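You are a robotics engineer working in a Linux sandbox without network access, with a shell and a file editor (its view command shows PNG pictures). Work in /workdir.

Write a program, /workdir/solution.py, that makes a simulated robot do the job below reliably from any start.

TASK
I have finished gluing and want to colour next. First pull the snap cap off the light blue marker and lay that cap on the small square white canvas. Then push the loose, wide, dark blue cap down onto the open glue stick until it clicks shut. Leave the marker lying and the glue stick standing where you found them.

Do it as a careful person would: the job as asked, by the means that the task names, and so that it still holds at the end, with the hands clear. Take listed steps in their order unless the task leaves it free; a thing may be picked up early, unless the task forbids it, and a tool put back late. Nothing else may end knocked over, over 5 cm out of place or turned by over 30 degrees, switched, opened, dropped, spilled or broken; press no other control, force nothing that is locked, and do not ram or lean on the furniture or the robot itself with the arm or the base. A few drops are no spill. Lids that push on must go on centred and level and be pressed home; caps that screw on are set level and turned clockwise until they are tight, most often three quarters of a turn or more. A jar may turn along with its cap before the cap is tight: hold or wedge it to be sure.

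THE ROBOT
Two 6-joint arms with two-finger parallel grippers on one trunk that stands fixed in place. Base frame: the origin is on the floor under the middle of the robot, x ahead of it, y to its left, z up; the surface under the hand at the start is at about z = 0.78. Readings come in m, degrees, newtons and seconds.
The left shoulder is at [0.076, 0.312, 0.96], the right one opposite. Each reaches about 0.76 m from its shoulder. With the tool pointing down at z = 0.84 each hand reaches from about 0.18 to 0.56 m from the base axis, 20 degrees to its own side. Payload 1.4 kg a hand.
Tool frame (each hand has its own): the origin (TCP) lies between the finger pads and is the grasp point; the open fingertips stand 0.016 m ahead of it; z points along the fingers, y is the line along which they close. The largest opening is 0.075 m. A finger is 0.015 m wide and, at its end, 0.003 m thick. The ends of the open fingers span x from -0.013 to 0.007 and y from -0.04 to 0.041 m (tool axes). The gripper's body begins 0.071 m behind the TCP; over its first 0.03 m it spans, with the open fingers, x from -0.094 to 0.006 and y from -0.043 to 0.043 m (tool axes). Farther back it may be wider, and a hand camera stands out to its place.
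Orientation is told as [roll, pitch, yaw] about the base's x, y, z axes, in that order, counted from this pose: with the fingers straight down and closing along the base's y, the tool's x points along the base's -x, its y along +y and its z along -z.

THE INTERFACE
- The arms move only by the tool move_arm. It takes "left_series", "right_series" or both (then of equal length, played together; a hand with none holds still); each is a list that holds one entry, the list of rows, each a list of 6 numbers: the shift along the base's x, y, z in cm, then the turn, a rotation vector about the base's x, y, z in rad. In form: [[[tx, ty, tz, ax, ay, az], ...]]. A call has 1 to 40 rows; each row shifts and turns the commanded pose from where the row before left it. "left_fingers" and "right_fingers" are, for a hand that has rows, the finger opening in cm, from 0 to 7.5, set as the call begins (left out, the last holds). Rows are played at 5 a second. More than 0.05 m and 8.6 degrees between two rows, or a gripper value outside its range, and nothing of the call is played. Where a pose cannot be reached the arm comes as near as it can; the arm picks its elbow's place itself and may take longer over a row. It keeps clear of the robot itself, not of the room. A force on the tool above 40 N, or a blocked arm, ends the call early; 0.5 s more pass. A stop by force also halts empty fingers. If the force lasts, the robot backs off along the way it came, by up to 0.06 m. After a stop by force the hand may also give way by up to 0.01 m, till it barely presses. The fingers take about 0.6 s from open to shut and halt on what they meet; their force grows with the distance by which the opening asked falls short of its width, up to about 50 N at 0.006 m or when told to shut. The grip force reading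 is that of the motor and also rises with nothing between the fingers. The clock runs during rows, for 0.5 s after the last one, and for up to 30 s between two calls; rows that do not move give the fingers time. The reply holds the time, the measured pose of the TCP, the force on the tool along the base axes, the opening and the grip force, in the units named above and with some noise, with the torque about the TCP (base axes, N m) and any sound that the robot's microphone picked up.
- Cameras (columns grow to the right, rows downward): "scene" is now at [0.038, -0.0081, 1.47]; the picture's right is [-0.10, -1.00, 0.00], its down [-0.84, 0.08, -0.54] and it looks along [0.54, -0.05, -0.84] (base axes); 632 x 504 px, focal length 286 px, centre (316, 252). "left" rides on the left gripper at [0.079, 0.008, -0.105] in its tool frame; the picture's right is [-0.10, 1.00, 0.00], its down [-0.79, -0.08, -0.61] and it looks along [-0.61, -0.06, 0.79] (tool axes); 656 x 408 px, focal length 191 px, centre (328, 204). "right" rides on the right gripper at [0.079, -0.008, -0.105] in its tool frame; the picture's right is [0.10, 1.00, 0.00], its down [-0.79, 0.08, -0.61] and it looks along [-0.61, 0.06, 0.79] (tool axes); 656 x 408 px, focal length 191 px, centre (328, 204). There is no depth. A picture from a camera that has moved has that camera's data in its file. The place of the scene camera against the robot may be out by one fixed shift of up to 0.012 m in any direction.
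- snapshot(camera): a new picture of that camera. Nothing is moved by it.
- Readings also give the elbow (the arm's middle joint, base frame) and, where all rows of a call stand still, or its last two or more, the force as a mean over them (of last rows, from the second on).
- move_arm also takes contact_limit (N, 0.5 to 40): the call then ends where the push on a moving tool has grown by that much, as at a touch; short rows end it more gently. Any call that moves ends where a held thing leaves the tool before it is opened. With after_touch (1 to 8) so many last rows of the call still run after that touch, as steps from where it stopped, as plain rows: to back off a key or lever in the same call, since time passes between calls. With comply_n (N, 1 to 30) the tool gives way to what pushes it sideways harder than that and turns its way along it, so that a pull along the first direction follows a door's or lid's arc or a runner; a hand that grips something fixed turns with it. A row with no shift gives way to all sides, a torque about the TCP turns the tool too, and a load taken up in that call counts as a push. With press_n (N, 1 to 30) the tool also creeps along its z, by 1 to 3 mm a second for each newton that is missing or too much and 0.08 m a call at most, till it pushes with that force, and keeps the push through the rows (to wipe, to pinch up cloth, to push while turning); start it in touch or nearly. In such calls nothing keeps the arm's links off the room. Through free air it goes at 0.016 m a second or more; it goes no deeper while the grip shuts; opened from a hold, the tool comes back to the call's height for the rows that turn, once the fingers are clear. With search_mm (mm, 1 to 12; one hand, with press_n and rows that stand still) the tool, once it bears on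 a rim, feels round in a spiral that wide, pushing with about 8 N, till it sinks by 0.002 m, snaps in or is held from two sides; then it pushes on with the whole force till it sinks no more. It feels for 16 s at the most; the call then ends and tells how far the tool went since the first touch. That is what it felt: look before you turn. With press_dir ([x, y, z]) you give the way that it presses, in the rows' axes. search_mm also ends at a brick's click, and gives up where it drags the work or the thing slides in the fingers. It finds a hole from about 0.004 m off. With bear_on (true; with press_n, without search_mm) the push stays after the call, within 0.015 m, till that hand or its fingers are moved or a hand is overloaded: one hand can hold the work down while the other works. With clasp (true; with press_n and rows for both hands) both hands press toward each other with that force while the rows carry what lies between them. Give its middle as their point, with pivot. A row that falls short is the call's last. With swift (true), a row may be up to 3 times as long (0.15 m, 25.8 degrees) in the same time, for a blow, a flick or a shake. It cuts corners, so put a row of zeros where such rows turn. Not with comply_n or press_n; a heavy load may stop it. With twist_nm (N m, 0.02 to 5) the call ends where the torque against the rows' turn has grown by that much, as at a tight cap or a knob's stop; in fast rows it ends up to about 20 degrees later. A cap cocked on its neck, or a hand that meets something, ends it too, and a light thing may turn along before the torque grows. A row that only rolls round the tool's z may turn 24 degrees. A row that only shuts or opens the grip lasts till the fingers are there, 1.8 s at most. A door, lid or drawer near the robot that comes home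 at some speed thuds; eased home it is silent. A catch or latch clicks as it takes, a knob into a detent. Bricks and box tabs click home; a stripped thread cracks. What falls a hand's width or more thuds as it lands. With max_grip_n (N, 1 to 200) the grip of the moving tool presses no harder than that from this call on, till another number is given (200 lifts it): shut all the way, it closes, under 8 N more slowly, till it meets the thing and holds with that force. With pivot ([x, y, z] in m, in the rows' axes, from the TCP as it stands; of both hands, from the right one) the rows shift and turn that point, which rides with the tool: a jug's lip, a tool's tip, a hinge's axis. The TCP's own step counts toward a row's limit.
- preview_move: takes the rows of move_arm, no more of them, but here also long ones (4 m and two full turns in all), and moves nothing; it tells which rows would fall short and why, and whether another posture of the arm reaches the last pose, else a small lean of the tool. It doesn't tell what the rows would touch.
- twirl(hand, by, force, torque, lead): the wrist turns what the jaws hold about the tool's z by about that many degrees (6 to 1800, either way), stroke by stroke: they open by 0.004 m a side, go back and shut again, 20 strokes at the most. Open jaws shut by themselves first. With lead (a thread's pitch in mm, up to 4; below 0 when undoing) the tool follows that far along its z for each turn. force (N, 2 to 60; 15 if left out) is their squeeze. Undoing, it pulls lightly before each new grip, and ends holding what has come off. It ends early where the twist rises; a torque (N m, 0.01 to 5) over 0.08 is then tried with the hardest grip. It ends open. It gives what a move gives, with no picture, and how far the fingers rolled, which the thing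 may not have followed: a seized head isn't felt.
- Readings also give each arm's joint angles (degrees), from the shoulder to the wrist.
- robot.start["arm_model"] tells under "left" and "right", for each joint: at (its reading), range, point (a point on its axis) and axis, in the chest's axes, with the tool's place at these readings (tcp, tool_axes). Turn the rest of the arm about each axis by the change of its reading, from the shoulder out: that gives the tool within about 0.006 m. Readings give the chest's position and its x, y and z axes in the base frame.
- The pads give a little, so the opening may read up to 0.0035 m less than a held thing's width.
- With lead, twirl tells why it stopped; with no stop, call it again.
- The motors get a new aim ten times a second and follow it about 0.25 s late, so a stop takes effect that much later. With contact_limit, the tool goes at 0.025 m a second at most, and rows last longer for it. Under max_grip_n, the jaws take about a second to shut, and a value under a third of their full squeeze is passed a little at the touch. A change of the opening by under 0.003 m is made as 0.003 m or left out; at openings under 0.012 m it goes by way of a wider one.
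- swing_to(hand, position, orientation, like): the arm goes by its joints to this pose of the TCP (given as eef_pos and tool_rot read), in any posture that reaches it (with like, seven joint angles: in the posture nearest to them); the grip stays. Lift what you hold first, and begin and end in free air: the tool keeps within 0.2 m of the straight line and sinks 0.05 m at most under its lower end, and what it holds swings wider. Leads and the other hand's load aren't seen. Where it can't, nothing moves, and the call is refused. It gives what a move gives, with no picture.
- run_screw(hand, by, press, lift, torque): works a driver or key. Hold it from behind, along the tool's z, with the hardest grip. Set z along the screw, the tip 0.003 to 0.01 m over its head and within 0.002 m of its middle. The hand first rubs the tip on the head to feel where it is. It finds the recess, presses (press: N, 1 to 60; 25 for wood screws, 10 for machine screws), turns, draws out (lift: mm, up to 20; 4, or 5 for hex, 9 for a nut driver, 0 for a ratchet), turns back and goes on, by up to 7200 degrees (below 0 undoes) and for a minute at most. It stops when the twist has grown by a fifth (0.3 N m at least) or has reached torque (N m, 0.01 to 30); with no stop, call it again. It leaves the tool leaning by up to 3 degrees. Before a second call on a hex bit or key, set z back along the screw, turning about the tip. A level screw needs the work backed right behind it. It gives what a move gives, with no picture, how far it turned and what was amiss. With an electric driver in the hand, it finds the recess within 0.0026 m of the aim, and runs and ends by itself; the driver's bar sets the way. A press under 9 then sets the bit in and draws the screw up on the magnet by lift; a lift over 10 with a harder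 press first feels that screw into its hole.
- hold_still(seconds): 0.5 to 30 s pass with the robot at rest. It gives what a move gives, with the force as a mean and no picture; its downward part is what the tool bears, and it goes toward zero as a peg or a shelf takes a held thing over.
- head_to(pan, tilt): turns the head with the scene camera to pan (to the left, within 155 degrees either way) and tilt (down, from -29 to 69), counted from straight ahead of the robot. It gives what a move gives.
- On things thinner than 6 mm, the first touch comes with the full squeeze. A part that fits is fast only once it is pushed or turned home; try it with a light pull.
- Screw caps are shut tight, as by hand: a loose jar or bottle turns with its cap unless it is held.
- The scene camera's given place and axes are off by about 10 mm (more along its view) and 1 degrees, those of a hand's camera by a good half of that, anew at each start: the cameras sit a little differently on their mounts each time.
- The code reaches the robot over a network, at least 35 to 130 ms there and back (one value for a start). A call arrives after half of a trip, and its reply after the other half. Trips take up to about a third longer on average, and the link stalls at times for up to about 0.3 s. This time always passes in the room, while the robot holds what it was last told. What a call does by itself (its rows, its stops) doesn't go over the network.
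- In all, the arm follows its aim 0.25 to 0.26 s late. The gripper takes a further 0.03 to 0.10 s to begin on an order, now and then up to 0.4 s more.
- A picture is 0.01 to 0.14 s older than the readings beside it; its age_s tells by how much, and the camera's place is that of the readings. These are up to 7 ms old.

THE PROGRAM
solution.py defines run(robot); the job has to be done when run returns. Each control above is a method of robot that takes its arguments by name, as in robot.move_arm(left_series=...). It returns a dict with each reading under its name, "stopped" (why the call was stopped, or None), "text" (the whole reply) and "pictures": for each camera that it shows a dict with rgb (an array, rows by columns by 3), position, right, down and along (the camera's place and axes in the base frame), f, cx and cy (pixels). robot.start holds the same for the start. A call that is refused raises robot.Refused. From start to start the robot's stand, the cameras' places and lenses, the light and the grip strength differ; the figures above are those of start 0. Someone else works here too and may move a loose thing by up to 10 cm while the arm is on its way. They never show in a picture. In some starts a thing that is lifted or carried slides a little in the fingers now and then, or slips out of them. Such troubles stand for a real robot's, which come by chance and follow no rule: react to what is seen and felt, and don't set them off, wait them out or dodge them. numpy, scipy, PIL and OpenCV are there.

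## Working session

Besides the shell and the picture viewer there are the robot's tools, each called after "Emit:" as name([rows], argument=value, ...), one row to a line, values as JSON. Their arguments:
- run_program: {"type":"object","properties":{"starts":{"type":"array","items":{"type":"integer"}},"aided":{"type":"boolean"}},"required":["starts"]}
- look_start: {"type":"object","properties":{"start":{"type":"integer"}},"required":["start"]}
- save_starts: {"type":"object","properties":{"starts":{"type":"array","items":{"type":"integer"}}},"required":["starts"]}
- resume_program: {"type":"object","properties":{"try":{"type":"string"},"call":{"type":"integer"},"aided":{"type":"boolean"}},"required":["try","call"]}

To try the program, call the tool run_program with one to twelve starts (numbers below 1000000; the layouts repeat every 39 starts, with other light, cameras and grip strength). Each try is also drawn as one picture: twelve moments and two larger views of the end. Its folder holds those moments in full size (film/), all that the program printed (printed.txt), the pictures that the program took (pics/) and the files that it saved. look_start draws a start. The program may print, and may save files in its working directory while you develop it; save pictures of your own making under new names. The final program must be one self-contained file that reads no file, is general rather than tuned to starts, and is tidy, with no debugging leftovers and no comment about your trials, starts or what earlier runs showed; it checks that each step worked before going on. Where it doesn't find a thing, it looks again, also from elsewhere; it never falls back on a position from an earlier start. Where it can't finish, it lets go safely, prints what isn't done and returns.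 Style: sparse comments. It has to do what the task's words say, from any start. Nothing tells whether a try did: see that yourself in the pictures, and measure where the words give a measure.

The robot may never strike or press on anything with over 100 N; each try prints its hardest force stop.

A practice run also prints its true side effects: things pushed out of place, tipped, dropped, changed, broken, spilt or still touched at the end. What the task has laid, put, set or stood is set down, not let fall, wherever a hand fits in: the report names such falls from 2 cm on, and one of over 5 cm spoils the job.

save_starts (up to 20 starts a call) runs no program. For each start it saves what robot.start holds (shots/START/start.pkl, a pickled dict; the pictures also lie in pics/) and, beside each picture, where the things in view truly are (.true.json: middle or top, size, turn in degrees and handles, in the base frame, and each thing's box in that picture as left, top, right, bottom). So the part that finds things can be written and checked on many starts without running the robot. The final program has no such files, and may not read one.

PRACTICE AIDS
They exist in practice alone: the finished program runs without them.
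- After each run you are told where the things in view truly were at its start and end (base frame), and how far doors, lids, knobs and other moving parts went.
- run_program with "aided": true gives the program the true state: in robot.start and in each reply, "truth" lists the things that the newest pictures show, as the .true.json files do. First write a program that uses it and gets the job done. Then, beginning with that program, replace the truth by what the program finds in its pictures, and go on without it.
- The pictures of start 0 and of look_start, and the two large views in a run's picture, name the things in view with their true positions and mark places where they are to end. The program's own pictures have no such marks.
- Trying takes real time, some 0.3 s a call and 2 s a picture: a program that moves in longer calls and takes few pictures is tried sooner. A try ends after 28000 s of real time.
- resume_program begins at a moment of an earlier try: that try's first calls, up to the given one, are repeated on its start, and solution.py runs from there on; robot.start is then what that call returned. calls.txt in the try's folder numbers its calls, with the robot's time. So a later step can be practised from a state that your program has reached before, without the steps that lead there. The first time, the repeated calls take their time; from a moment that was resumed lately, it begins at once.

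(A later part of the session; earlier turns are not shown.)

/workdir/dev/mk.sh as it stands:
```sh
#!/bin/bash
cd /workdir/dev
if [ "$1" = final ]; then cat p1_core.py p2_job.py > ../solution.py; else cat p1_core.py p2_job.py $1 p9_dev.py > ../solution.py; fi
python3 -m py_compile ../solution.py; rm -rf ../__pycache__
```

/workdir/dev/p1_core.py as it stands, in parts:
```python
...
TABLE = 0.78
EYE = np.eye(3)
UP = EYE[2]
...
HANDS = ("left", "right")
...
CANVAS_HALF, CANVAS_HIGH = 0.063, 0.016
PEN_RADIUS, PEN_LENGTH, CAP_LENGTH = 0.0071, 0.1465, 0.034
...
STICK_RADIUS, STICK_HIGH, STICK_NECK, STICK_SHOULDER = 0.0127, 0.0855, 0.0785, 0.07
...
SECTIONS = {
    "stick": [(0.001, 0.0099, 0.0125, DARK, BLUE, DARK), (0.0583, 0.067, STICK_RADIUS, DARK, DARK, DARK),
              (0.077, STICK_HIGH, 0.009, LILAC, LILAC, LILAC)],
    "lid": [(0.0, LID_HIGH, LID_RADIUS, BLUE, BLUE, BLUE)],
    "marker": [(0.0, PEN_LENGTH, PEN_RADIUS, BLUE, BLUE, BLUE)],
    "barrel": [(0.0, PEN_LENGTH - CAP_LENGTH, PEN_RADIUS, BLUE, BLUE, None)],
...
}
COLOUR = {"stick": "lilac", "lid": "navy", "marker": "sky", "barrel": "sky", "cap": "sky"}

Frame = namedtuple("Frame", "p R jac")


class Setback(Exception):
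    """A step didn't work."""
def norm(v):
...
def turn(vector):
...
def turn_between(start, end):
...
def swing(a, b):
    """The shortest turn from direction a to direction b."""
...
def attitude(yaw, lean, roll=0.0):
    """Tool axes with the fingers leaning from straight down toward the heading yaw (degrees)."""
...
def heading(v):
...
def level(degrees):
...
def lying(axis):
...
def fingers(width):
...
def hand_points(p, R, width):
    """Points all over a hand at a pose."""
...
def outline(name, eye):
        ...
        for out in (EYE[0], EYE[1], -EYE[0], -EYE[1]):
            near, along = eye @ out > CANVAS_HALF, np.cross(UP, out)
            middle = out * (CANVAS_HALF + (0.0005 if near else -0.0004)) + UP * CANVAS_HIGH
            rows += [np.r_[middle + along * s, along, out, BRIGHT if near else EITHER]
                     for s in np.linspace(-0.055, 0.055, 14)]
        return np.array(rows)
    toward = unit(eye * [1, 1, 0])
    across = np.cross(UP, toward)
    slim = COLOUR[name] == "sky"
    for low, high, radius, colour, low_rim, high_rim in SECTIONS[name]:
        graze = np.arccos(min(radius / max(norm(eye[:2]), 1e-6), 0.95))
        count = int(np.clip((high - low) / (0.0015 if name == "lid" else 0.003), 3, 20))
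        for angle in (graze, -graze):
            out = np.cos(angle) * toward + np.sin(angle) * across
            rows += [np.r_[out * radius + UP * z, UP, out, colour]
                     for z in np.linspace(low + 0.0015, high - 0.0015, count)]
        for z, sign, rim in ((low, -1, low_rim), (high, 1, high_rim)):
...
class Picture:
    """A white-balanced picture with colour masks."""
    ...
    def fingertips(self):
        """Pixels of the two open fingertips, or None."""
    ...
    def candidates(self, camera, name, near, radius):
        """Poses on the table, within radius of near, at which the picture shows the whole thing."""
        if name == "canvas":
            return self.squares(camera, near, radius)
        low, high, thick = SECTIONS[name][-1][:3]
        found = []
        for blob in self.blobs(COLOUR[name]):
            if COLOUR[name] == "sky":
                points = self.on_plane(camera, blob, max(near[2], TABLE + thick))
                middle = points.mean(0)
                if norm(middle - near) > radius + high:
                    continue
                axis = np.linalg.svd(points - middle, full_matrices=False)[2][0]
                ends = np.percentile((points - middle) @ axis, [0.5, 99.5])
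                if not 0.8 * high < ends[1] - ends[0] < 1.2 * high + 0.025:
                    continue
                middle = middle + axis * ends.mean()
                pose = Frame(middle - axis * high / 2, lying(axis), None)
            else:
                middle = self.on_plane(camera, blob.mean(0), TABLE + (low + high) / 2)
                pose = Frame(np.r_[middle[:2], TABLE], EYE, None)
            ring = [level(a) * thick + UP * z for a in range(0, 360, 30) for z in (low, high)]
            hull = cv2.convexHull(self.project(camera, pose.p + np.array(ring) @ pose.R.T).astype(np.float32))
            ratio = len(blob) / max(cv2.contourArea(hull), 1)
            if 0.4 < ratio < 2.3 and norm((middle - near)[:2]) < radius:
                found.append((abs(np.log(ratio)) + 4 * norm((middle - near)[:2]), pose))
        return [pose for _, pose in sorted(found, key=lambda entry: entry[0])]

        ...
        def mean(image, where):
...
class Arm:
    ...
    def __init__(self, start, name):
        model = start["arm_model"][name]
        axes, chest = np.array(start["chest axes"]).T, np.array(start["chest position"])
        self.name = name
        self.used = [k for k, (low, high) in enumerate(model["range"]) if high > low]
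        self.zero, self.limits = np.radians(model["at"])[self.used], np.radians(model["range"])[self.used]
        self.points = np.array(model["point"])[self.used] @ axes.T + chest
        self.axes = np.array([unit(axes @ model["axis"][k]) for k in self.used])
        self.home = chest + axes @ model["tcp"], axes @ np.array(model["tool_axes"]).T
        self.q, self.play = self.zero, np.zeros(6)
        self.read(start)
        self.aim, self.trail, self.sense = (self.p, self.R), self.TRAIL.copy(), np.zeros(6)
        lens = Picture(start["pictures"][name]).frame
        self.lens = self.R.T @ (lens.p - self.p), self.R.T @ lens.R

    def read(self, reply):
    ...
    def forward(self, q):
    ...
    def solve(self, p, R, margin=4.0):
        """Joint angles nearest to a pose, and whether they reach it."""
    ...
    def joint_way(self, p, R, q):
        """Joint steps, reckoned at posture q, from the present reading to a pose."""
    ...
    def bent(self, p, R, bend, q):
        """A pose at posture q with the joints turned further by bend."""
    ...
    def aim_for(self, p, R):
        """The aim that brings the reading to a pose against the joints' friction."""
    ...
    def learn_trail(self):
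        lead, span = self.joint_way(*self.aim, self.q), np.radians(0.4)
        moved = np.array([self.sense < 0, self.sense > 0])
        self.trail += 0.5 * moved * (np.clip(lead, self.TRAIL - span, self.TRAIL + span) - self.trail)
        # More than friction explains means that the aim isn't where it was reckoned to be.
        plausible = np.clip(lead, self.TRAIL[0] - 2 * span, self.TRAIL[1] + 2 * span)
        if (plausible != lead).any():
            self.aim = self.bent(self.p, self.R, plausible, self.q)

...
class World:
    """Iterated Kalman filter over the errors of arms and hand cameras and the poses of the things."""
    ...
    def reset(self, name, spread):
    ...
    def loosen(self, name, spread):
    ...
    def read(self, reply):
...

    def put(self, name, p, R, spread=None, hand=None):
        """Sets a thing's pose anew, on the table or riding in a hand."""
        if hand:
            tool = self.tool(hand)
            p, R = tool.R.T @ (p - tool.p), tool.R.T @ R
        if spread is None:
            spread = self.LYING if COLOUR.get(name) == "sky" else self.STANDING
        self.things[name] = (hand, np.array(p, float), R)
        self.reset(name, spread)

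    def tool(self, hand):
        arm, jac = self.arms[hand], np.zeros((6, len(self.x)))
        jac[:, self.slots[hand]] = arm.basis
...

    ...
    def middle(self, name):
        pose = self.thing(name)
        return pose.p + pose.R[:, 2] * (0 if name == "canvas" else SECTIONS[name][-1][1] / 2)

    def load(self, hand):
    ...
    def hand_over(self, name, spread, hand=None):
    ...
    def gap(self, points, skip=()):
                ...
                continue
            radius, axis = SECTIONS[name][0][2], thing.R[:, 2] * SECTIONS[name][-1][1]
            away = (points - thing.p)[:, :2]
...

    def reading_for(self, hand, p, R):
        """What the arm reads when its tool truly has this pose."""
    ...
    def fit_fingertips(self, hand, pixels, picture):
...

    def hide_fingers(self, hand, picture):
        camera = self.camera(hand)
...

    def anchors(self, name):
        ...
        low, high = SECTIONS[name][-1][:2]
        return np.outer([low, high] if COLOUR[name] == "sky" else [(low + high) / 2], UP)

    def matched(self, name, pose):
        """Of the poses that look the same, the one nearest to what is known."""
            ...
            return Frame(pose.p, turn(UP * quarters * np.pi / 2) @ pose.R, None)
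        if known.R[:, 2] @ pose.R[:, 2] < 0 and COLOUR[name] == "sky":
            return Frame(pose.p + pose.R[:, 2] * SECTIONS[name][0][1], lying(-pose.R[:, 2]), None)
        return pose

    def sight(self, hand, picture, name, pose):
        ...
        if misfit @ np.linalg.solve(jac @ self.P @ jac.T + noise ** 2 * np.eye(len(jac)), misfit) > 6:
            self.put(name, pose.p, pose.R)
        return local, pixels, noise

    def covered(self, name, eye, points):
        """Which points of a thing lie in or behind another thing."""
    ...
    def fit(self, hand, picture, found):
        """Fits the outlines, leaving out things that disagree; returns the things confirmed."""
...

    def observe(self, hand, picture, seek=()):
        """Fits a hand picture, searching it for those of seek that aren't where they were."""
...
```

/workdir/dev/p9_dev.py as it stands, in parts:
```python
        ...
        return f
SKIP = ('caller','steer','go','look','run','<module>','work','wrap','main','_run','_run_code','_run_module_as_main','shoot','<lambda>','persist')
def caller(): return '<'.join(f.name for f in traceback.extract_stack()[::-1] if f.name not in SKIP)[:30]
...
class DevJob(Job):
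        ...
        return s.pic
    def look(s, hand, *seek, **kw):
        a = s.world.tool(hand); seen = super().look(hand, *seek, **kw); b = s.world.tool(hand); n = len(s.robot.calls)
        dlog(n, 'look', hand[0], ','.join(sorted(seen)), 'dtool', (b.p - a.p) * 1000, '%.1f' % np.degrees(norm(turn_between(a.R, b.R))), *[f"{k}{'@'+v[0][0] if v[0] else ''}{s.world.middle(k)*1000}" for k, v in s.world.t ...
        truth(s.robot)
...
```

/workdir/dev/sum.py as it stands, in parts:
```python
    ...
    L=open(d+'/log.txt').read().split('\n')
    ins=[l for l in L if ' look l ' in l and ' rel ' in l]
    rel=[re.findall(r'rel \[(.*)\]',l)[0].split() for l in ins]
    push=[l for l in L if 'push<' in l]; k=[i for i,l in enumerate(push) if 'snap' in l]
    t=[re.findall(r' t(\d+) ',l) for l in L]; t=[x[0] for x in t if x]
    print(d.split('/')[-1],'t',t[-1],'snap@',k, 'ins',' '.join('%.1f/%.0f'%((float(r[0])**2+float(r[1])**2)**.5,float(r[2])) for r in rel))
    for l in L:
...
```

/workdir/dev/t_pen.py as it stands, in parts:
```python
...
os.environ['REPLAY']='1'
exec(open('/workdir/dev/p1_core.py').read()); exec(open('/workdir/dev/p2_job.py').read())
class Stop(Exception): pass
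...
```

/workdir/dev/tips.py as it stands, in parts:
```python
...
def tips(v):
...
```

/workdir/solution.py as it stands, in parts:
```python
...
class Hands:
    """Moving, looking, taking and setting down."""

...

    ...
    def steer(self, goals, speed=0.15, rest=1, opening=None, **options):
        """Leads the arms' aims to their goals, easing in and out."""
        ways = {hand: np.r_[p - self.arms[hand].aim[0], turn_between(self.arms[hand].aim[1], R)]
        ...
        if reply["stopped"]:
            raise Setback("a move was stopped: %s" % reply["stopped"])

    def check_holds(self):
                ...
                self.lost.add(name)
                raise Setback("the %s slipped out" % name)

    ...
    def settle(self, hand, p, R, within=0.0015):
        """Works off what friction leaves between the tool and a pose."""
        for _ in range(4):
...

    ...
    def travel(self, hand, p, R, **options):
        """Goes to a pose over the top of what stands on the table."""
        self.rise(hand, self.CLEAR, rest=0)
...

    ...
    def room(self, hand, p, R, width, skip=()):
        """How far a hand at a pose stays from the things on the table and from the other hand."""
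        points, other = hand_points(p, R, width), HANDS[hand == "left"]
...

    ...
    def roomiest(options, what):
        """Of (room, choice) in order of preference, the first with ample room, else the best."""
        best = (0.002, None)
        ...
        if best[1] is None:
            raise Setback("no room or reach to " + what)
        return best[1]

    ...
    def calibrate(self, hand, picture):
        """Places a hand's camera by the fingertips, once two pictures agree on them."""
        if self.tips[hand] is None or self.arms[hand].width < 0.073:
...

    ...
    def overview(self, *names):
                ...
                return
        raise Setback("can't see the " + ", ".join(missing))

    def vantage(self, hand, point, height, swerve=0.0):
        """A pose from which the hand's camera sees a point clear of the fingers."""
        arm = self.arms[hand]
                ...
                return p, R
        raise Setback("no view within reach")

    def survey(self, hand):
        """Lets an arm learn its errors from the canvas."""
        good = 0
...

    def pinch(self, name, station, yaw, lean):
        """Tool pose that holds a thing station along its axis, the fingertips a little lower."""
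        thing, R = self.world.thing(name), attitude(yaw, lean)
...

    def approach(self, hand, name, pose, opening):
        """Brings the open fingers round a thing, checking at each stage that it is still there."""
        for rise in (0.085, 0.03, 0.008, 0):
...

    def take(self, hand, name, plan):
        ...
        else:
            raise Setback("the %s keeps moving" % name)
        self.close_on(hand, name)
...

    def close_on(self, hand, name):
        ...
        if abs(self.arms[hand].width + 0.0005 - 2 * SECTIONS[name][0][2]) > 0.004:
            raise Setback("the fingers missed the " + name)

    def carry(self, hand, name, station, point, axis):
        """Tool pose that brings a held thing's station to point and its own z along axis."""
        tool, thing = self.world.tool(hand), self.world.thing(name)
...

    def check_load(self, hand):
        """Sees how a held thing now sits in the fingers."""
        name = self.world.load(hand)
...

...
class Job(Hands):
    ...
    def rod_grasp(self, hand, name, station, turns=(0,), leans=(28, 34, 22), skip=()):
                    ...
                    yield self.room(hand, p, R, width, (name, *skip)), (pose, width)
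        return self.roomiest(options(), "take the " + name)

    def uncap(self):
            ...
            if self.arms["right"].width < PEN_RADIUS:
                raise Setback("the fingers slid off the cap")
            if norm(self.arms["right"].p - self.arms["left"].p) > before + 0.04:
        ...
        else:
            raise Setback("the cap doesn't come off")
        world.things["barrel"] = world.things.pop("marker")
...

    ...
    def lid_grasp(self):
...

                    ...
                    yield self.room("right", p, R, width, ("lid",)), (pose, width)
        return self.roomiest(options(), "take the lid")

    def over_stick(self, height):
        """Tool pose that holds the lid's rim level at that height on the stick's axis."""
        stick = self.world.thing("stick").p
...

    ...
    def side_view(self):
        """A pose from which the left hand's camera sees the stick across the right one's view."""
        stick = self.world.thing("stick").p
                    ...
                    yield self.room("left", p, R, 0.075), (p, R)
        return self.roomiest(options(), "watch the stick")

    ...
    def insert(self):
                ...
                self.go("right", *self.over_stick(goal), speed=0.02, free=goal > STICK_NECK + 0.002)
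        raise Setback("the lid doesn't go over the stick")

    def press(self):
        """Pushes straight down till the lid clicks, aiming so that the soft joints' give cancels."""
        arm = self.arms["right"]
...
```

View /workdir/view/a.png

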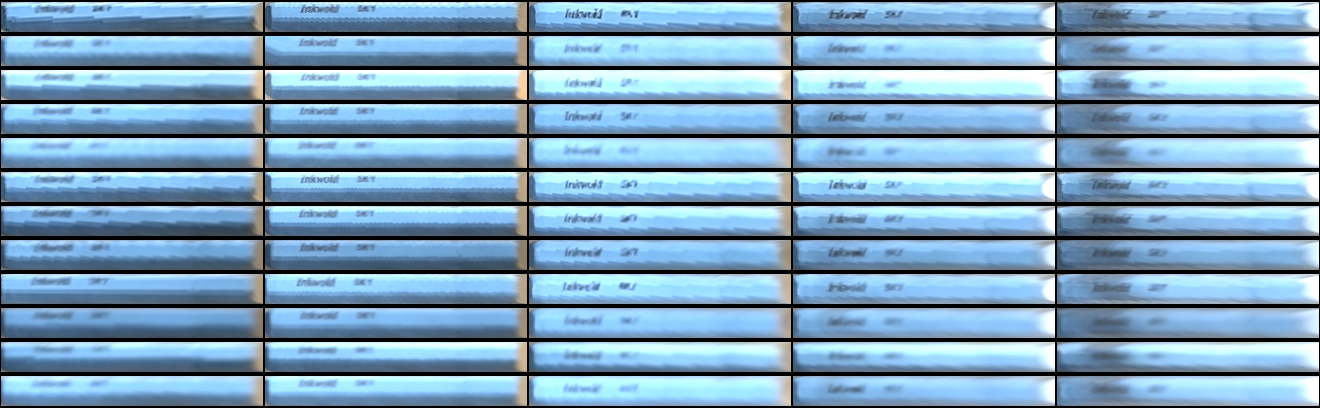

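```bash
cd /workdir
python3 - <<'E'
p='/workdir/dev/p1_core.py'; s=open(p).read()
old=s[s.index('    def put(self, name, p, R, spread=None'):s.index('    def tool(self, hand):')]
new='''    def put(self, name, p, R, spread, hand=None):
        """Sets a thing's pose anew, in the room or riding in a hand."""
        if hand:
            tool = self.tool(hand)
            p, R = tool.R.T @ (p - tool.p), tool.R.T @ R
        self.things[name] = (hand, np.array(p, float), R)
        self.reset(name, spread)

    def rest(self, name, pose):
        """Sets a thing roughly at a pose, on the table or the canvas."""
        rod = name in RODS
        p = np.r_[pose.p[:2], TABLE + rod * PEN_RADIUS]
        R, spread = (lying(pose.R[:, 2]), self.LYING) if rod else (pose.R, self.STANDING)
        if name != "canvas" and "canvas" in self.things:
            share = self.over_canvas(p + np.outer(np.linspace(0, LENGTH[name], 9), R[:, 2]), 0.01).mean()
            if share:
                p[2] += CANVAS_HIGH * share
                spread = spread + ([0, 0.008, 0, 0.08, 0, 0] if rod else [0, 0, 0.008, 0, 0, 0])
        self.put(name, p, R, spread)

    def over_canvas(self, points, margin):
        canvas = self.thing("canvas")
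        return np.abs((points - canvas.p) @ canvas.R)[..., :2].max(-1) < CANVAS_HALF + margin

'''
s=s.replace(old,new)
s=s.replace('''"cap": "sky"}
''','''"cap": "sky"}
RODS = ("marker", "barrel", "cap")
LENGTH = {"canvas": 0.0, **{name: sections[-1][1] for name, sections in SECTIONS.items()}}
RADIUS = {name: sections[0][2] for name, sections in SECTIONS.items()}
''')
s=s.replace('''slim = COLOUR[name] == "sky"''','''slim = name in RODS''').replace('''if COLOUR[name] == "sky":''','''if name in RODS:''')
s=s.replace('''[low, high] if COLOUR[name] == "sky" else''','''[low, high] if name in RODS else''').replace('''< 0 and COLOUR[name] == "sky":''','''< 0 and name in RODS:''')
s=s.replace('''(0 if name == "canvas" else SECTIONS[name][-1][1] / 2)''','''LENGTH[name] / 2''')
s=s.replace('''radius, axis = SECTIONS[name][0][2], thing.R[:, 2] * SECTIONS[name][-1][1]''','''radius, axis = RADIUS[name], thing.R[:, 2] * LENGTH[name]''')
s=s.replace('''pose.R[:, 2] * SECTIONS[name][0][1], lying''','''pose.R[:, 2] * LENGTH[name], lying''')
s=s.replace('''            self.put(name, pose.p, pose.R)
''','''            self.rest(name, pose)
''')
old=s[s.index('    def observe(self'):]
new='''    def search(self, picture, camera, name, near, radius):
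        """The likeliest pose of a thing in a picture that no other thing accounts for, or None."""
        for pose in picture.candidates(camera, name, near, radius):
            if name == "canvas" or not self.covered(name, camera.p, pose.p + pose.R.T[2:] * LENGTH[name] / 2)[0]:
                return self.matched(name, pose)
        return None

    def observe(self, hand, picture):
        """Fits a hand picture, searching it for things that aren't where they were."""
        self.hide_fingers(hand, picture)
        before = self.x.copy(), self.P.copy()
        seen, camera = self.fit(hand, picture, {}), self.camera(hand)
        found = {name: self.search(picture, camera, name, self.middle(name), 0.15)
                 for name, entry in self.things.items() if name not in seen and not entry[0]}
        found = {name: pose for name, pose in found.items() if pose}
        if found:
            self.x, self.P = before
            seen = self.fit(hand, picture, found)
        return seen
'''
s=s.replace(old,new)
open(p,'w').write(s)
E
cat > dev/p2_job.py <<'E'


class Hands:
    """Moving, looking, taking and setting down."""

    CLEAR = TABLE + 0.135
    HELD = np.array([0.002, 0.002, 0.002, 0.03, 0.03, 1e-3])

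    def __init__(self, robot):
        self.robot = robot
        self.world = World(robot.start)
        self.arms = self.world.arms
        self.tips = {hand: [] for hand in HANDS}
        self.lost = set()
        self.heard = ""
        for hand in HANDS:
            self.calibrate(hand, Picture(robot.start["pictures"][hand]))

    def steer(self, goals, speed=0.15, rest=1, opening=None, **options):
        """Leads the arms' aims to their goals, easing in and out."""
        ways = {hand: np.r_[p - self.arms[hand].aim[0], turn_between(self.arms[hand].aim[1], R)]
                for hand, (p, R) in goals.items()}
        length = max(max(norm(way[:3]), 0.25 * norm(way[3:])) for way in ways.values())
        count = int(np.clip(np.ceil(7.5 * length / speed), 1, 40 - rest))
        shares = np.diff(1 - np.cos(np.linspace(0, np.pi, count + 1))) / 2
        for hand, way in ways.items():
            rows = np.outer(np.r_[shares, np.zeros(rest)], way * [100, 100, 100, 1, 1, 1])
            options[hand + "_series"] = [rows.tolist()]
            if opening is not None:
                options[hand + "_fingers"] = 100 * opening
        reply = self.robot.move_arm(**options)
        self.world.read(reply)
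        self.heard += "".join(line for line in reply["text"].splitlines() if line.startswith("heard"))
        for hand, goal in goals.items():
            arm = self.arms[hand]
            arm.aim = (arm.p, arm.R) if reply["stopped"] else goal
        self.check_holds()
        if reply["stopped"]:
            raise Setback("a move was stopped: %s" % reply["stopped"])

    def check_holds(self):
        for hand in HANDS:
            name = self.world.load(hand)
            if name and self.arms[hand].width < 1.2 * RADIUS[name]:
                self.world.rest(name, self.world.thing(name))
                self.lose(name, "slipped out")

    def lose(self, name, how):
        self.lost.add(name)
        raise Setback("the %s %s" % (name, how))

    def go(self, hand, p, R, free=True, **options):
        arm = self.arms[hand]
        self.steer({hand: arm.aim_for(*self.world.reading_for(hand, p, R))}, **options)
        if free:
            arm.learn_trail()

    def settle(self, hand, p, R):
        """Works off what friction leaves between the tool and a pose."""
        for _ in range(4):
            if norm((p - self.world.tool(hand).p) * [1, 1, 0.7]) < 0.0015:
                break
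            self.go(hand, p, R, speed=0.02)

    def relax(self, hand):
        """Takes the strain off an arm where it stands."""
        arm = self.arms[hand]
        self.steer({hand: arm.bent(arm.p + UP * 0.002, arm.R, arm.trail.mean(0), arm.q)}, speed=0.03)

    def grip(self, hand, width, **options):
        self.steer({hand: self.arms[hand].aim}, opening=width, rest=6 if width == 0 else 3, **options)

    def rise(self, hand, z, **options):
        tool = self.world.tool(hand)
        if tool.p[2] < z - 0.008:
            self.go(hand, np.r_[tool.p[:2], z], tool.R, **options)

    def travel(self, hand, p, R, **options):
        """Goes to a pose over the top of what stands on the table."""
        self.rise(hand, self.CLEAR, rest=0)
        if p[2] < self.CLEAR - 0.01:
            self.go(hand, np.r_[p[:2], self.CLEAR], R, rest=0, **options)
        self.go(hand, p, R, **options)

    def convey(self, hand, p, R):
        """Carries a load to a pose, low down unless something stands in the way."""
        tool = self.world.tool(hand)
        way = turn_between(tool.R, R)
        gap = min(self.world.gap(self.bulk(hand, tool.p + share * (p - tool.p), turn(share * way) @ tool.R))
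                  for share in np.linspace(0.2, 0.9, 8))
        (self.go if gap > 0.015 else self.travel)(hand, p, R, speed=0.1)

    def park(self, *hands):
        places = {hand: np.array([0.23, 0.36 if hand == "left" else -0.34, 0.99]) for hand in hands}
        away = [hand for hand in hands if norm(self.arms[hand].p - places[hand]) > 0.03 and not self.world.load(hand)]
        for hand in away:
            self.rise(hand, self.CLEAR, rest=0, speed=0.1)
        if away:
            self.steer({hand: (places[hand], attitude(0, 10)) for hand in away}, opening=0.075)

    def reachable(self, hand, *poses):
        return all(self.arms[hand].solve(*self.world.reading_for(hand, p, R))[1] for p, R in poses)

    def bulk(self, hand, p, R, width=None):
        """Points all over a hand at a pose and along what it holds."""
        points, name = hand_points(p, R, width or self.arms[hand].width), self.world.load(hand)
        if name:
            _, start, axes = self.world.things[name]
            line = start + np.outer(np.linspace(0, LENGTH[name], 9), axes[:, 2])
            points = np.vstack([points, p + line @ R.T - UP * RADIUS[name] * (name in RODS)])
        return points

    def room(self, hand, p, R, width=None, skip=()):
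        """How far a hand at a pose stays from the things on the table and from the other hand."""
        points, other = self.bulk(hand, p, R, width), HANDS[hand == "left"]
        neighbour = cKDTree(hand_points(*self.world.tool(other)[:2], self.arms[other].width))
        return min(self.world.gap(points, skip), neighbour.query(points, distance_upper_bound=0.05)[0].min() - 0.01)

    @staticmethod
    def roomiest(options, what):
        """Of (room, choice) in order of preference, the first with ample room, else the best."""
        best = (0.002, None)
        for option in options:
            best = max(best, option, key=lambda entry: entry[0])
            if best[0] > 0.012:
                break
        if best[1] is None:
            raise Setback("no room or reach to " + what)
        return best[1]

    def shoot(self, camera):
        return Picture(self.robot.snapshot(camera=camera)["pictures"][camera])

    def calibrate(self, hand, picture):
        """Places a hand's camera by the fingertips, once two pictures agree on them."""
        if self.tips[hand] is None or self.arms[hand].width < 0.073:
            return
        pixels = picture.fingertips()
        if pixels is None:
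            return
        for earlier in self.tips[hand]:
            if np.abs(pixels - earlier).max() < 1 and self.world.fit_fingertips(hand, (pixels + earlier) / 2, picture):
                self.tips[hand] = None
                return
        self.tips[hand].append(pixels)

    def look(self, hand):
        """Takes a hand picture into account; returns the things that it confirms."""
        picture = self.shoot(hand)
        self.calibrate(hand, picture)
        seen = self.world.observe(hand, picture)
        self.lost -= seen
        return seen

    def views(self):
        """Pictures of the table with their cameras' poses: from the head, then from the free hands."""
        self.park(*HANDS)
        for pan, tilt in ((3, 53), (-20, 58), (25, 58)):
            self.world.read(self.robot.head_to(pan=pan, tilt=tilt))
            picture = self.shoot("scene")
            yield picture, picture.frame
        for hand, y in (("right", -0.2), ("left", 0.25), ("right", 0.0), ("left", 0.1)):
            if not self.world.load(hand):
                self.travel(hand, *self.vantage(hand, np.array([0.45, y, TABLE]), 0.27))
                view = self.shoot(hand), self.world.camera(hand)
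                self.park(hand)
                yield view

    def locate(self, *names):
        """Finds those of the things whose places aren't known."""
        world = self.world
        missing = [name for name in names if name in self.lost or name not in world.things]
        for picture, camera in self.views() if missing else ():
            for name in list(missing):
                near = world.middle(name) if name in world.things else np.array([0.45, 0.05, TABLE])
                pose = world.search(picture, camera, name, np.r_[near[:2], TABLE], 0.38)
                if pose:
                    if name == "marker" and name not in world.things and pose.R[0, 2] < 0:
                        pose = Frame(pose.p + pose.R[:, 2] * PEN_LENGTH, lying(-pose.R[:, 2]), None)
                    world.rest(name, pose)
                    self.lost.discard(name)
                    missing.remove(name)
            if not missing:
                return
        if missing:
            raise Setback("can't see the " + ", ".join(missing))

    def vantage(self, hand, point, height, swerve=0.0):
        """A pose from which the hand's camera sees a point clear of the fingers."""
        arm = self.arms[hand]
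        for lean in range(8, 57, 6):
            R = attitude(0.7 * heading(point - arm.points[0]) + swerve, lean)
            ray = R @ arm.lens[1] @ [0, -0.46, 1]
            p = point + ray * height / ray[2] - R @ arm.lens[0]
            p[2] = max(p[2], self.CLEAR - 0.01)
            if self.reachable(hand, (p, R)):
                return p, R
        raise Setback("no view within reach")

    def survey(self, hand):
        """Lets an arm learn its errors from the canvas."""
        good = 0
        for height, swerve in ((0.24, 0), (0.2, -20), (0.22, 20), (0.27, 0), (0.25, -35)):
            self.travel(hand, *self.vantage(hand, self.world.middle("canvas"), height, swerve), opening=0.075)
            good += "canvas" in self.look(hand)
            if good >= 2 and self.tips[hand] is None:
                return
        self.lose("canvas", "doesn't give the %s hand its bearings" % hand)

    def pinch(self, name, station, yaw, lean):
        """Tool pose that holds a thing station along its axis, the fingertips a little lower."""
        thing, R = self.world.thing(name), attitude(yaw, lean)
        sag = 0.016 * -R[2, 2] + 0.006 * abs(R[2, 0])
        return thing.p + thing.R[:, 2] * station - R[:, 2] * (sag - 0.0058) / -R[2, 2], R

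    def approach(self, hand, name, pose, opening):
        """Brings the open fingers round a thing, checking at each stage that it is still there."""
        for rise in (0.085, 0.03, 0.008, 0):
            p, R = pose()
            if rise > 0.05:
                self.travel(hand, p + UP * rise, R, opening=opening)
            else:
                self.go(hand, p + UP * rise, R, speed=0.05)
            if rise == 0:
                self.settle(hand, p, R)
            if self.world.things[name][0]:
                self.world.loosen(name, self.HELD / 4)
            if name not in self.look(hand) and rise > 0:
                self.lose(name, "isn't where it was")
            if norm(pose()[0] - p) > (0.02 if rise > 0.05 else 0.006):
                return False
        return True

    def clasp(self, name, plan):
        """Shuts a hand on a thing; plan gives the hand, a function for its pose, and the opening."""
        self.locate(name)
        for _ in range(4):
            hand, pose, opening = plan()
            self.park(HANDS[hand == "left"])
            if self.approach(hand, name, pose, opening):
                self.grip(hand, 0, max_grip_n=30 if name == "lid" else 200)
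                if abs(self.arms[hand].width + 0.0005 - 2 * RADIUS[name]) > 0.004:
                    raise Setback("the fingers missed the " + name)
                return hand
        raise Setback("the %s keeps moving" % name)

    def take(self, name, plan):
        hand = self.clasp(name, plan)
        self.world.hand_over(name, self.HELD, hand)

    def holder(self, name):
        return self.world.things[name][0]

    def carry(self, name, station, point, axis, grasp=None):
        """Tool pose that brings a held thing's station to point and its own z along axis."""
        (p, R), thing = grasp or self.world.tool(self.holder(name))[:2], self.world.thing(name)
        spin = turn(UP * np.radians(heading(axis) - heading(thing.R[:, 2]))) if abs(axis[2]) < 0.5 else EYE
        spin = swing(spin @ thing.R[:, 2], axis) @ spin
        return point + spin @ (p - thing.p - thing.R[:, 2] * station), spin @ R

    def check_load(self, name):
        """Sees how a held thing now sits in the fingers."""
        self.world.loosen(name, self.HELD)
        return name in self.look(self.holder(name))

    def lift(self, name, height):
        self.rise(self.holder(name), TABLE + height, speed=0.06)
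        self.check_load(name)

    def release(self, name):
        hand = self.holder(name)
        self.relax(hand)
        self.world.hand_over(name, 2 * self.HELD)
        self.grip(hand, 2 * RADIUS[name] + 0.024)

    def lay(self, name, point, axis):
        """Sets a held thing down with its middle at point, then looks at it."""
        hand, half = self.holder(name), LENGTH[name] / 2
        self.convey(hand, *self.carry(name, half, np.r_[point[:2], TABLE + 0.04], axis))
        self.check_load(name)
        self.go(hand, *self.carry(name, half, point + UP * 0.008, axis), speed=0.04)
        self.check_load(name)
        self.go(hand, *self.carry(name, half, point - UP * 0.002, axis), speed=0.02, free=False)
        self.release(name)
        if self.world.over_canvas(point, 0.02):
            self.world.loosen("canvas", [0.003, 0.003, 0, 0, 0, 0.02])
        self.rise(hand, self.world.tool(hand).p[2] + 0.06, speed=0.06)
        if name not in self.look(hand):
            self.lose(name, "isn't where it was laid")


class Job(Hands):
    CAP_GRIP = PEN_LENGTH - 0.016

    def __init__(self, robot):
        super().__init__(robot)
        self.homes = {}

    def get_bearings(self):
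        self.locate("canvas", "marker", "stick", "lid")
        self.survey("right")
        self.park("right")
        self.survey("left")

    def rod_grasp(self, name, hands, station, turns, then=lambda hand, grasp: True):
        """The best grasp of a lying rod of those that the test then passes."""
        def options():
            for width, lean, hand, extra in product((0.046, 0.03), (28, 34, 20, 40, 10), hands, turns):
                def pose(extra=extra, lean=lean):
                    return self.pinch(name, station, heading(self.world.thing(name).R[:, 2]) + extra, lean)
                p, R = pose()
                if self.reachable(hand, (p, R), (p + UP * 0.085, R)) and then(hand, (p, R)):
                    yield self.room(hand, p, R, width, (name,)), (hand, pose, width)
        return self.roomiest(options(), "take the " + name)

    def canvas_spot(self):
        self.locate("canvas")
        return self.world.middle("canvas") + UP * (CANVAS_HIGH + PEN_RADIUS)

    def offer(self):
        """Pose of the left hand that holds the marker's cap out to the right one, low over the canvas."""
        spot = self.canvas_spot() + UP * 0.018

        def options():
            for lean, yaw in product((28, 20), (-90, -110, -70, -130)):
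                p, R = self.carry("marker", self.CAP_GRIP, spot, level(yaw))
                taker = [(spot - level(yaw) * away, attitude(yaw + 180, lean)) for away in (0, -0.05)]
                if self.reachable("left", (p, R)) and self.reachable("right", *taker):
                    points = [self.bulk("left", p, R)] + [hand_points(*pose, 0.046) for pose in taker]
                    yield self.world.gap(np.vstack(points)), (p, R)
        return self.roomiest(options(), "pull the cap")

    def uncap(self):
        world = self.world
        if not self.holder("marker"):
            self.take("marker", lambda: self.rod_grasp("marker", ["left"], 0.022, [0]))
            rear, axis = world.thing("marker").p, level(heading(world.thing("marker").R[:, 2]))
            for name in ("marker", "barrel"):
                self.homes.setdefault(name, (np.r_[rear[:2], TABLE + PEN_RADIUS] + axis * LENGTH[name] / 2, axis))
        self.lift("marker", 0.05)
        for _ in range(3):
            self.convey("left", *self.offer())
            self.check_load("marker")
            if norm(self.offer()[0] - world.tool("left").p) < 0.015:
                break
        self.clasp("marker", lambda: self.rod_grasp("marker", ["right"], self.CAP_GRIP, [180]))
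        self.pull()
        world.things["barrel"] = world.things.pop("marker")
        world.hand_over("barrel", self.HELD, "left")
        tool = world.tool("right")
        axis = level(heading(tool.R[:, 2]) + 180)
        rim = tool.p + tool.R[:, 2] * 0.013 - axis * (self.CAP_GRIP - LENGTH["barrel"])
        world.put("cap", rim, lying(axis), self.HELD, "right")

    def pull(self):
        """Draws the hands apart along the marker till they part, each still holding its end."""
        left, right = self.arms["left"], self.arms["right"]
        axis, before = level(heading(self.world.thing("marker").R[:, 2])), norm(right.p - left.p)
        for stretch in (0.028, *[0.012] * 8):
            self.steer({arm.name: (arm.aim[0] + axis * stretch * sign, arm.aim[1])
                        for arm, sign in ((left, -1), (right, 1))}, speed=0.03)
            if right.width < PEN_RADIUS:
                raise Setback("the fingers slid off the cap")
            if norm(right.p - left.p) > before + 0.04:
                return
        raise Setback("the cap doesn't come off")

    def lay_cap(self):
        world = self.world
        if not self.holder("cap"):
            self.return_barrel()
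            self.locate("cap")
            self.take("cap", lambda: self.rod_grasp("cap", HANDS[::-1], CAP_LENGTH / 2, (0, 180)))
            self.lift("cap", 0.05)
        hand = self.holder("cap")
        self.look(hand)
        spot, yaw = self.canvas_spot(), heading(world.thing("cap").R[:, 2])

        def options():
            for extra in (0, 30, -30, 60, -60, 90, -90):
                p, R = self.carry("cap", CAP_LENGTH / 2, spot, level(yaw + extra))
                if self.reachable(hand, (p, R), (p + UP * 0.06, R)):
                    yield self.room(hand, p, R, 0.04, ("canvas",)), level(yaw + extra)
        self.lay("cap", spot, self.roomiest(options(), "lay the cap"))
        if not world.over_canvas(world.middle("cap"), -CAP_LENGTH / 2):
            raise Setback("the cap isn't on the canvas")
        self.park(hand)

    def at_home(self, name):
        point, axis = self.homes[name]
        return (not self.holder(name) and name not in self.lost and norm(self.world.middle(name) - point) < 0.02
                and self.world.thing(name).R[:, 2] @ axis > np.cos(np.radians(12)))

    def return_barrel(self):
        if self.at_home("barrel"):
            return
        if not self.holder("barrel"):
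            def gets_home(hand, grasp):
                return self.reachable(hand, self.carry("barrel", LENGTH["barrel"] / 2, *self.homes["barrel"], grasp))
            self.take("barrel", lambda: self.rod_grasp("barrel", HANDS, 0.04, (0, 180), gets_home))
            self.lift("barrel", 0.05)
        hand = self.holder("barrel")
        self.lay("barrel", *self.homes["barrel"])
        if not self.at_home("barrel"):
            raise Setback("the marker isn't back in its place")
        self.park(hand)

    def lid_grasp(self):
        """A grasp of the lid with a lean that keeps the elbow well bent over the stick."""
        world, arm = self.world, self.arms["right"]
        above = world.thing("stick").p + UP * (STICK_HIGH + 0.035)
        yaw = heading(above - arm.points[0])
        leans = [lean for lean in range(27, 43, 3) if arm.solve(above, attitude(yaw, lean), margin=6)[1]] or [42]
        skip = ("lid", "stick") if self.lid_is_over_stick() else ("lid",)

        def options():
            for width, lean, swerve in product((0.048, 0.04), leans[::2], (0, -25, 25, -50, 50, -75, 75)):
                def pose(lean=lean, yaw=heading(world.middle("lid") - arm.points[0]) + swerve):
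                    return self.pinch("lid", 0.015, yaw, lean)
                p, R = pose()
                if self.reachable("right", (p, R), (p + UP * 0.04, R)):
                    yield self.room("right", p, R, width, skip), ("right", pose, width)
        return self.roomiest(options(), "take the lid")

    def lid_offset(self):
        return self.world.thing("lid").p - self.world.thing("stick").p

    def lid_is_over_stick(self):
        return norm(self.lid_offset()[:2]) < 0.012 and self.lid_offset()[2] > STICK_SHOULDER - 0.01

    def over_stick(self, height):
        """Tool pose that holds the lid's rim level at that height on the stick's axis."""
        stick = self.world.thing("stick").p
        p, R = self.carry("lid", 0, stick + UP * height, UP)
        spin = turn(UP * np.radians(heading(stick - self.arms["right"].points[0]) + 90 - heading(R[:, 1])))
        return stick + spin @ (p - stick), spin @ R

    def bring_lid(self):
        """Holds the lid above the stick."""
        self.lift("lid", 0.04)
        for _ in range(4):
            self.locate("stick")
            self.rise("right", TABLE + STICK_HIGH + 0.04, speed=0.08)
            self.go("right", *self.over_stick(STICK_HIGH + 0.018), speed=0.08)
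            self.world.loosen("lid", self.HELD)
            if "stick" not in self.look("right"):
                self.lose("stick", "isn't where it was")
            if self.lid_is_over_stick():
                return
        raise Setback("the stick keeps moving")

    def side_view(self):
        """A pose from which the left hand's camera sees the stick across the right one's view."""
        stick = self.world.thing("stick").p
        ahead = heading(stick - self.arms["right"].points[0])

        def options():
            for back, swerve in product((0.115, 0.14, 0.17), (-100, -85, -115, -70, -55)):
                p, R = stick + UP * 0.115 - level(ahead + swerve) * back, attitude(ahead + swerve, 35)
                if self.reachable("left", (p, R)):
                    yield self.room("left", p, R, 0.075), (p, R)
        return self.roomiest(options(), "watch the stick")

    def watch(self):
        """Sees with both hands how the lid stands to the stick."""
        self.world.loosen("lid", self.HELD / 3)
        self.world.loosen("stick", [0.0003, 0.0003, 0, 0, 0, 0])
        seen = self.look("right") | self.look("left")
        if "stick" not in seen:
            self.lose("stick", "isn't where it was")
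        if "lid" not in seen or not self.lid_is_over_stick():
            raise Setback("the lid isn't over the stick")

    def hover(self, height, within):
        """Holds the lid's rim at that height, as near to the stick's axis as friction lets it."""
        for _ in range(5):
            self.go("right", *self.over_stick(height), speed=0.02)
            if norm(self.lid_offset()[:2]) < within:
                return

    def sink(self, *heights):
        """Steps the lid down the stick's axis, and lifts it clear again if it bears on an edge."""
        for height in heights:
            self.go("right", *self.over_stick(height), speed=0.02, free=False)
            if self.lid_offset()[2] > max(height + 0.003, STICK_NECK - 0.002):
                self.hover(self.lid_offset()[2] + 0.005, 0.003)
                return

    def insert(self):
        """Lowers the lid over the glue, then over the neck."""
        for _ in range(16):
            self.watch()
            height = self.lid_offset()[2]
            if height > STICK_HIGH + 0.01:
                self.hover(STICK_HIGH + 0.005, 0.0015)
            elif height > STICK_HIGH + 0.001:
                if norm(self.lid_offset()[:2]) > 0.0015:
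                    self.hover(STICK_HIGH + 0.004, 0.0015)
                self.sink(STICK_HIGH, STICK_NECK + 0.004)
            elif height > STICK_NECK - 0.003:
                self.hover(STICK_NECK + 0.003, 0.0007)
                self.sink(STICK_NECK, STICK_NECK - 0.004, STICK_SHOULDER + 0.002)
            else:
                return
        raise Setback("the lid doesn't go over the stick")

    def press(self):
        """Pushes straight down till the lid clicks, aiming so that the soft joints' give cancels."""
        arm = self.arms["right"]
        self.sink(STICK_SHOULDER + 0.0005)
        p, R = self.world.reading_for("right", *self.over_stick(self.lid_offset()[2]))
        lead = arm.trail.mean(0)
        for force in (1.5, 3, 5, 7, 9, 12, 15, 18, 22, 26, 30):
            p[2] = arm.p[2]
            lead += 0.5 * arm.joint_way(p, R, arm.q)
            give = arm.forward(arm.q)[2][2] * force / arm.STIFFNESS
            self.steer({"right": arm.bent(p, R, lead - give, arm.q)}, speed=0.03)
            if self.clicked():
                return
        self.relax("right")
        raise Setback("the lid doesn't click")

    def clicked(self):
        return "snap" in self.heard or "click" in self.heard

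    def leave_stick(self):
        self.release("lid")
        tool = self.world.tool("right")
        self.go("right", tool.p - tool.R[:, 2] * 0.05, tool.R, speed=0.05)

    def close_stick(self):
        if not self.clicked():
            if not self.holder("lid"):
                self.locate("stick")
                self.take("lid", self.lid_grasp)
                self.homes.setdefault("lid", (self.world.middle("lid"), UP))
            if "stick" in self.lost or not self.lid_is_over_stick():
                self.bring_lid()
            self.travel("left", *self.side_view())
            self.insert()
            self.press()
        if self.holder("lid"):
            self.leave_stick()
        self.world.loosen("stick", [0.003, 0.003, 0, 0, 0, 0])
        self.world.loosen("lid", self.HELD)
        if not {"stick", "lid"} <= self.look("left") | self.look("right") or not self.lid_is_over_stick():
            print("The lid clicked, but the closed stick can't be made out.")
        self.park("left")
        self.park("right")

    def free_hands(self):
        """Opens the hands that hold nothing for sure and takes them out of the way."""
        for hand in HANDS[::-1]:
            if not self.world.load(hand):
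                if self.arms[hand].width < 0.03:
                    self.relax(hand)
                    self.grip(hand, 0.046)
                self.park(hand)

    def let_go(self):
        """Sets down what the hands hold: in its place if that works, else where it is."""
        for hand in HANDS[::-1]:
            name = self.world.load(hand)
            if name == "lid" and self.lid_is_over_stick() and self.lid_offset()[2] < STICK_NECK - 0.003:
                self.leave_stick()
            elif name:
                middle, axis = self.world.middle(name), level(heading(self.world.thing(name).R[:, 2]))
                below = np.r_[middle[:2], TABLE + PEN_RADIUS + CANVAS_HIGH * self.world.over_canvas(middle, 0)]
                for place in (self.homes.get(name), (below, axis)):
                    if place and self.holder(name):
                        self.attempt(lambda: self.lay(name, *place))
        self.free_hands()

    def attempt(self, *steps):
        try:
            for step in steps:
                step()
        except (Setback, self.robot.Refused) as trouble:
            print("Setback:", trouble)
            return False
        return True

    def work(self):
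        steps = [(self.get_bearings, "finding the things"), (self.uncap, "pulling the cap off the marker"),
                 (self.lay_cap, "laying the cap on the canvas"), (self.return_barrel, "putting the marker back"),
                 (self.close_stick, "capping the glue stick")]
        for done, (step, _) in enumerate(steps):
            remedies = ((), (self.free_hands,), (self.free_hands,), (self.free_hands, self.let_go), (self.free_hands,))
            if not any(self.attempt(*remedy, step) for remedy in remedies):
                self.attempt(self.free_hands, self.let_go)
                print("Not done:", "; ".join(what for _, what in steps[done:]))
                return
        print("Done.")


def run(robot):
    Job(robot).work()
E
python3 - <<'E'
p='/workdir/dev/p9_dev.py'; s=open(p).read()
s=s.replace("def look(s, hand, *seek, **kw):","def look(s, hand):").replace("super().look(hand, *seek, **kw)","super().look(hand)")
s=s.replace("if k in seek[:1] or v[0]]","if v[0] or k in seen and norm(s.world.middle(k) - was[k]) > 0.0015]").replace("a = s.world.tool(hand); seen =","a = s.world.tool(hand); was = {k: s.world.middle(k) for k in s.world.things}; seen =")
s=s.replace("'persist')","'attempt','<genexpr>')")
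open(p,'w').write(s)
p='/workdir/dev/sum.py'; s=open(p).read()
s=s.replace("'push<' in l","' press<' in l").replace("' look l ' in l and ' rel ' in l","' look l ' in l and ' rel ' in l")
s=s.replace("'snap@',k,","'snap@',k,'taps',sum('sink<insert' in l for l in L),")
open(p,'w').write(s)
E
bash dev/mk.sh; python3 -m pyflakes solution.py 2>&1 | head
```

```text
python3.13: No module named pyflakes
```

Emit:
run_program(starts=[1,15,19,20,21,22], aided=true)

```text
start 1: the program ran to its end; ended at 198 s after 119 calls; force stops 0; side effects: none; picture: runs/011_start1/film.png
truly, at the start (base frame, m): marker middle [0.566, 0.2, 0.787], turned -90.0 degrees; glue stick middle [0.56, -0.07, 0.823], turned -90.0 degrees; small canvas middle [0.44, 0.07, 0.788], turned -90.0 degrees; glue stick cap middle [0.57, -0.15, 0.793], turned -90.0 degrees
truly, at the end (base frame, m): marker middle [0.568, 0.194, 0.787], turned -90.0 degrees; glue stick middle [0.558, -0.071, 0.823], turned -90.0 degrees; marker cap middle [0.442, 0.071, 0.803], turned -180.0 degrees; small canvas middle [0.44, 0.07, 0.788], turned -90.0 degrees; glue stick cap middle [0.558, -0.071, 0.863], turned -81.0 degrees
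truly, parts that move: press platen slides from 0 (shut) to 41 (open) mm: 0 at the start, 0 to 0 on the way, 0 at the end; screw handle turns from 0 (shut) to 360 (open) degrees: 0 at the start, 0 to 0 on the way, 0 at the end
Done.

start 15: the program ran to its end; ended at 225 s after 150 calls; force stops 0; side effects: none; picture: runs/011_start15/film.png
truly, at the start (base frame, m): marker middle [0.516, 0.2, 0.787], turned -90.0 degrees; glue stick middle [0.51, -0.07, 0.823], turned -90.0 degrees; glue stick cap middle [0.52, -0.15, 0.793], turned -90.0 degrees; small canvas middle [0.39, 0.07, 0.788], turned -90.0 degrees; ink bottle cap middle [0.618, -0.029, 0.829], turned -140.0 degrees; ink bottle middle [0.618, -0.029, 0.806], turned -140.0 degrees
truly, at the end (base frame, m): marker middle [0.527, 0.194, 0.787], turned -92.0 degrees; glue stick middle [0.51, -0.07, 0.823], turned -90.0 degrees; marker cap middle [0.395, 0.071, 0.803], turned 178.0 degrees; small canvas middle [0.395, 0.07, 0.788], turned -90.0 degrees; glue stick cap middle [0.51, -0.07, 0.863], turned -80.0 degrees
truly, parts that move: press platen slides from 0 (shut) to 41 (open) mm: 0 at the start, 0 to 0 on the way, 0 at the end; screw handle turns from 0 (shut) to 360 (open) degrees: 0 at the start, 0 to 0 on the way, 0 at the end
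Done.

start 19: the program ran to its end; ended at 210 s after 140 calls; force stops 0; side effects: none; picture: runs/011_start19/film.png
truly, at the start (base frame, m): marker middle [0.516, 0.2, 0.787], turned -90.0 degrees; glue stick middle [0.51, -0.07, 0.823], turned -90.0 degrees; glue stick cap middle [0.52, -0.15, 0.793], turned -90.0 degrees; small canvas middle [0.39, 0.07, 0.788], turned -90.0 degrees; ink bottle cap middle [0.618, -0.029, 0.829], turned -140.0 degrees; ink bottle middle [0.618, -0.029, 0.806], turned -140.0 degrees
truly, at the end (base frame, m): marker middle [0.518, 0.195, 0.787], turned -91.0 degrees; glue stick middle [0.511, -0.07, 0.823], turned -90.0 degrees; marker cap middle [0.389, 0.072, 0.803], turned 180.0 degrees; small canvas middle [0.39, 0.07, 0.788], turned -90.0 degrees; glue stick cap middle [0.511, -0.07, 0.863], turned -81.0 degrees
truly, parts that move: press platen slides from 0 (shut) to 41 (open) mm: 0 at the start, 0 to 0 on the way, 0 at the end; screw handle turns from 0 (shut) to 360 (open) degrees: 0 at the start, 0 to 0 on the way, 0 at the end
Done.

start 20: the program ran to its end; ended at 302 s after 176 calls; force stops 0; side effects: none; picture: runs/011_start20/film.png
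truly, at the start (base frame, m): marker middle [0.466, 0.25, 0.787], turned -90.0 degrees; glue stick middle [0.46, -0.02, 0.823], turned -90.0 degrees; glue stick cap middle [0.47, -0.1, 0.793], turned -90.0 degrees; small canvas middle [0.34, 0.12, 0.788], turned -90.0 degrees; ink bottle cap middle [0.568, 0.021, 0.829], turned -140.0 degrees; ink bottle middle [0.568, 0.021, 0.806], turned -140.0 degrees; marker cap middle [0.526, 0.25, 0.787], turned -90.0 degrees; burnisher middle [0.618, 0.555, 0.783], turned -3.0 degrees
truly, at the end (base frame, m): marker middle [0.468, 0.245, 0.787], turned -93.0 degrees; glue stick middle [0.46, -0.02, 0.823], turned -90.0 degrees; marker cap middle [0.34, 0.123, 0.803], turned 179.0 degrees; small canvas middle [0.34, 0.12, 0.788], turned -90.0 degrees; glue stick cap middle [0.46, -0.02, 0.863], turned -81.0 degrees
truly, parts that move: press platen slides from 0 (shut) to 41 (open) mm: 0 at the start, 0 to 0 on the way, 0 at the end; screw handle turns from 0 (shut) to 360 (open) degrees: 0 at the start, 0 to 0 on the way, 0 at the end
Setback: the marker isn't where it was
Setback: the marker isn't where it was
Setback: the marker isn't where it was
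Setback: the marker isn't where it was
Done.

start 21: the program ran to its end; ended at 254 s after 141 calls; force stops 0; side effects: none; picture: runs/011_start21/film.png
truly, at the start (base frame, m): marker middle [0.566, 0.2, 0.787], turned -90.0 degrees; glue stick middle [0.56, -0.07, 0.823], turned -90.0 degrees; glue stick cap middle [0.57, -0.15, 0.793], turned -90.0 degrees; small canvas middle [0.44, 0.07, 0.788], turned -90.0 degrees; ink bottle cap middle [0.668, -0.029, 0.829], turned -140.0 degrees
truly, at the end (base frame, m): marker middle [0.568, 0.195, 0.787], turned -91.0 degrees; glue stick middle [0.56, -0.07, 0.823], turned -90.0 degrees; marker cap middle [0.441, 0.072, 0.803], turned 179.0 degrees; small canvas middle [0.44, 0.07, 0.788], turned -90.0 degrees; glue stick cap middle [0.56, -0.07, 0.863], turned -77.0 degrees
truly, parts that move: press platen slides from 0 (shut) to 41 (open) mm: 0 at the start, 0 to 0 on the way, 0 at the end; screw handle turns from 0 (shut) to 360 (open) degrees: 0 at the start, 0 to 0 on the way, 0 at the end
Done.

start 22: the program ran to its end; ended at 232 s after 146 calls; force stops 0; side effects: none; picture: runs/011_start22/film.png
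truly, at the start (base frame, m): marker middle [0.466, 0.2, 0.787], turned -90.0 degrees; glue stick middle [0.46, -0.07, 0.823], turned -90.0 degrees; glue stick cap middle [0.47, -0.15, 0.793], turned -90.0 degrees; small canvas middle [0.34, 0.07, 0.788], turned -90.0 degrees; ink bottle cap middle [0.568, -0.029, 0.829], turned -140.0 degrees; ink bottle middle [0.568, -0.029, 0.806], turned -140.0 degrees; burnisher middle [0.618, 0.505, 0.783], turned -3.0 degrees; marker cap middle [0.526, 0.2, 0.787], turned -90.0 degrees
truly, at the end (base frame, m): marker middle [0.468, 0.197, 0.787], turned -91.0 degrees; glue stick middle [0.459, -0.07, 0.823], turned -90.0 degrees; marker cap middle [0.341, 0.072, 0.803], turned -180.0 degrees; small canvas middle [0.34, 0.071, 0.788], turned -90.0 degrees; glue stick cap middle [0.459, -0.07, 0.863], turned -80.0 degrees
truly, parts that move: press platen slides from 0 (shut) to 41 (open) mm: 0 at the start, 0 to 0 on the way, 0 at the end; screw handle turns from 0 (shut) to 360 (open) degrees: 0 at the start, 0 to 0 on the way, 0 at the end
Setback: the marker isn't where it was
Done.
```

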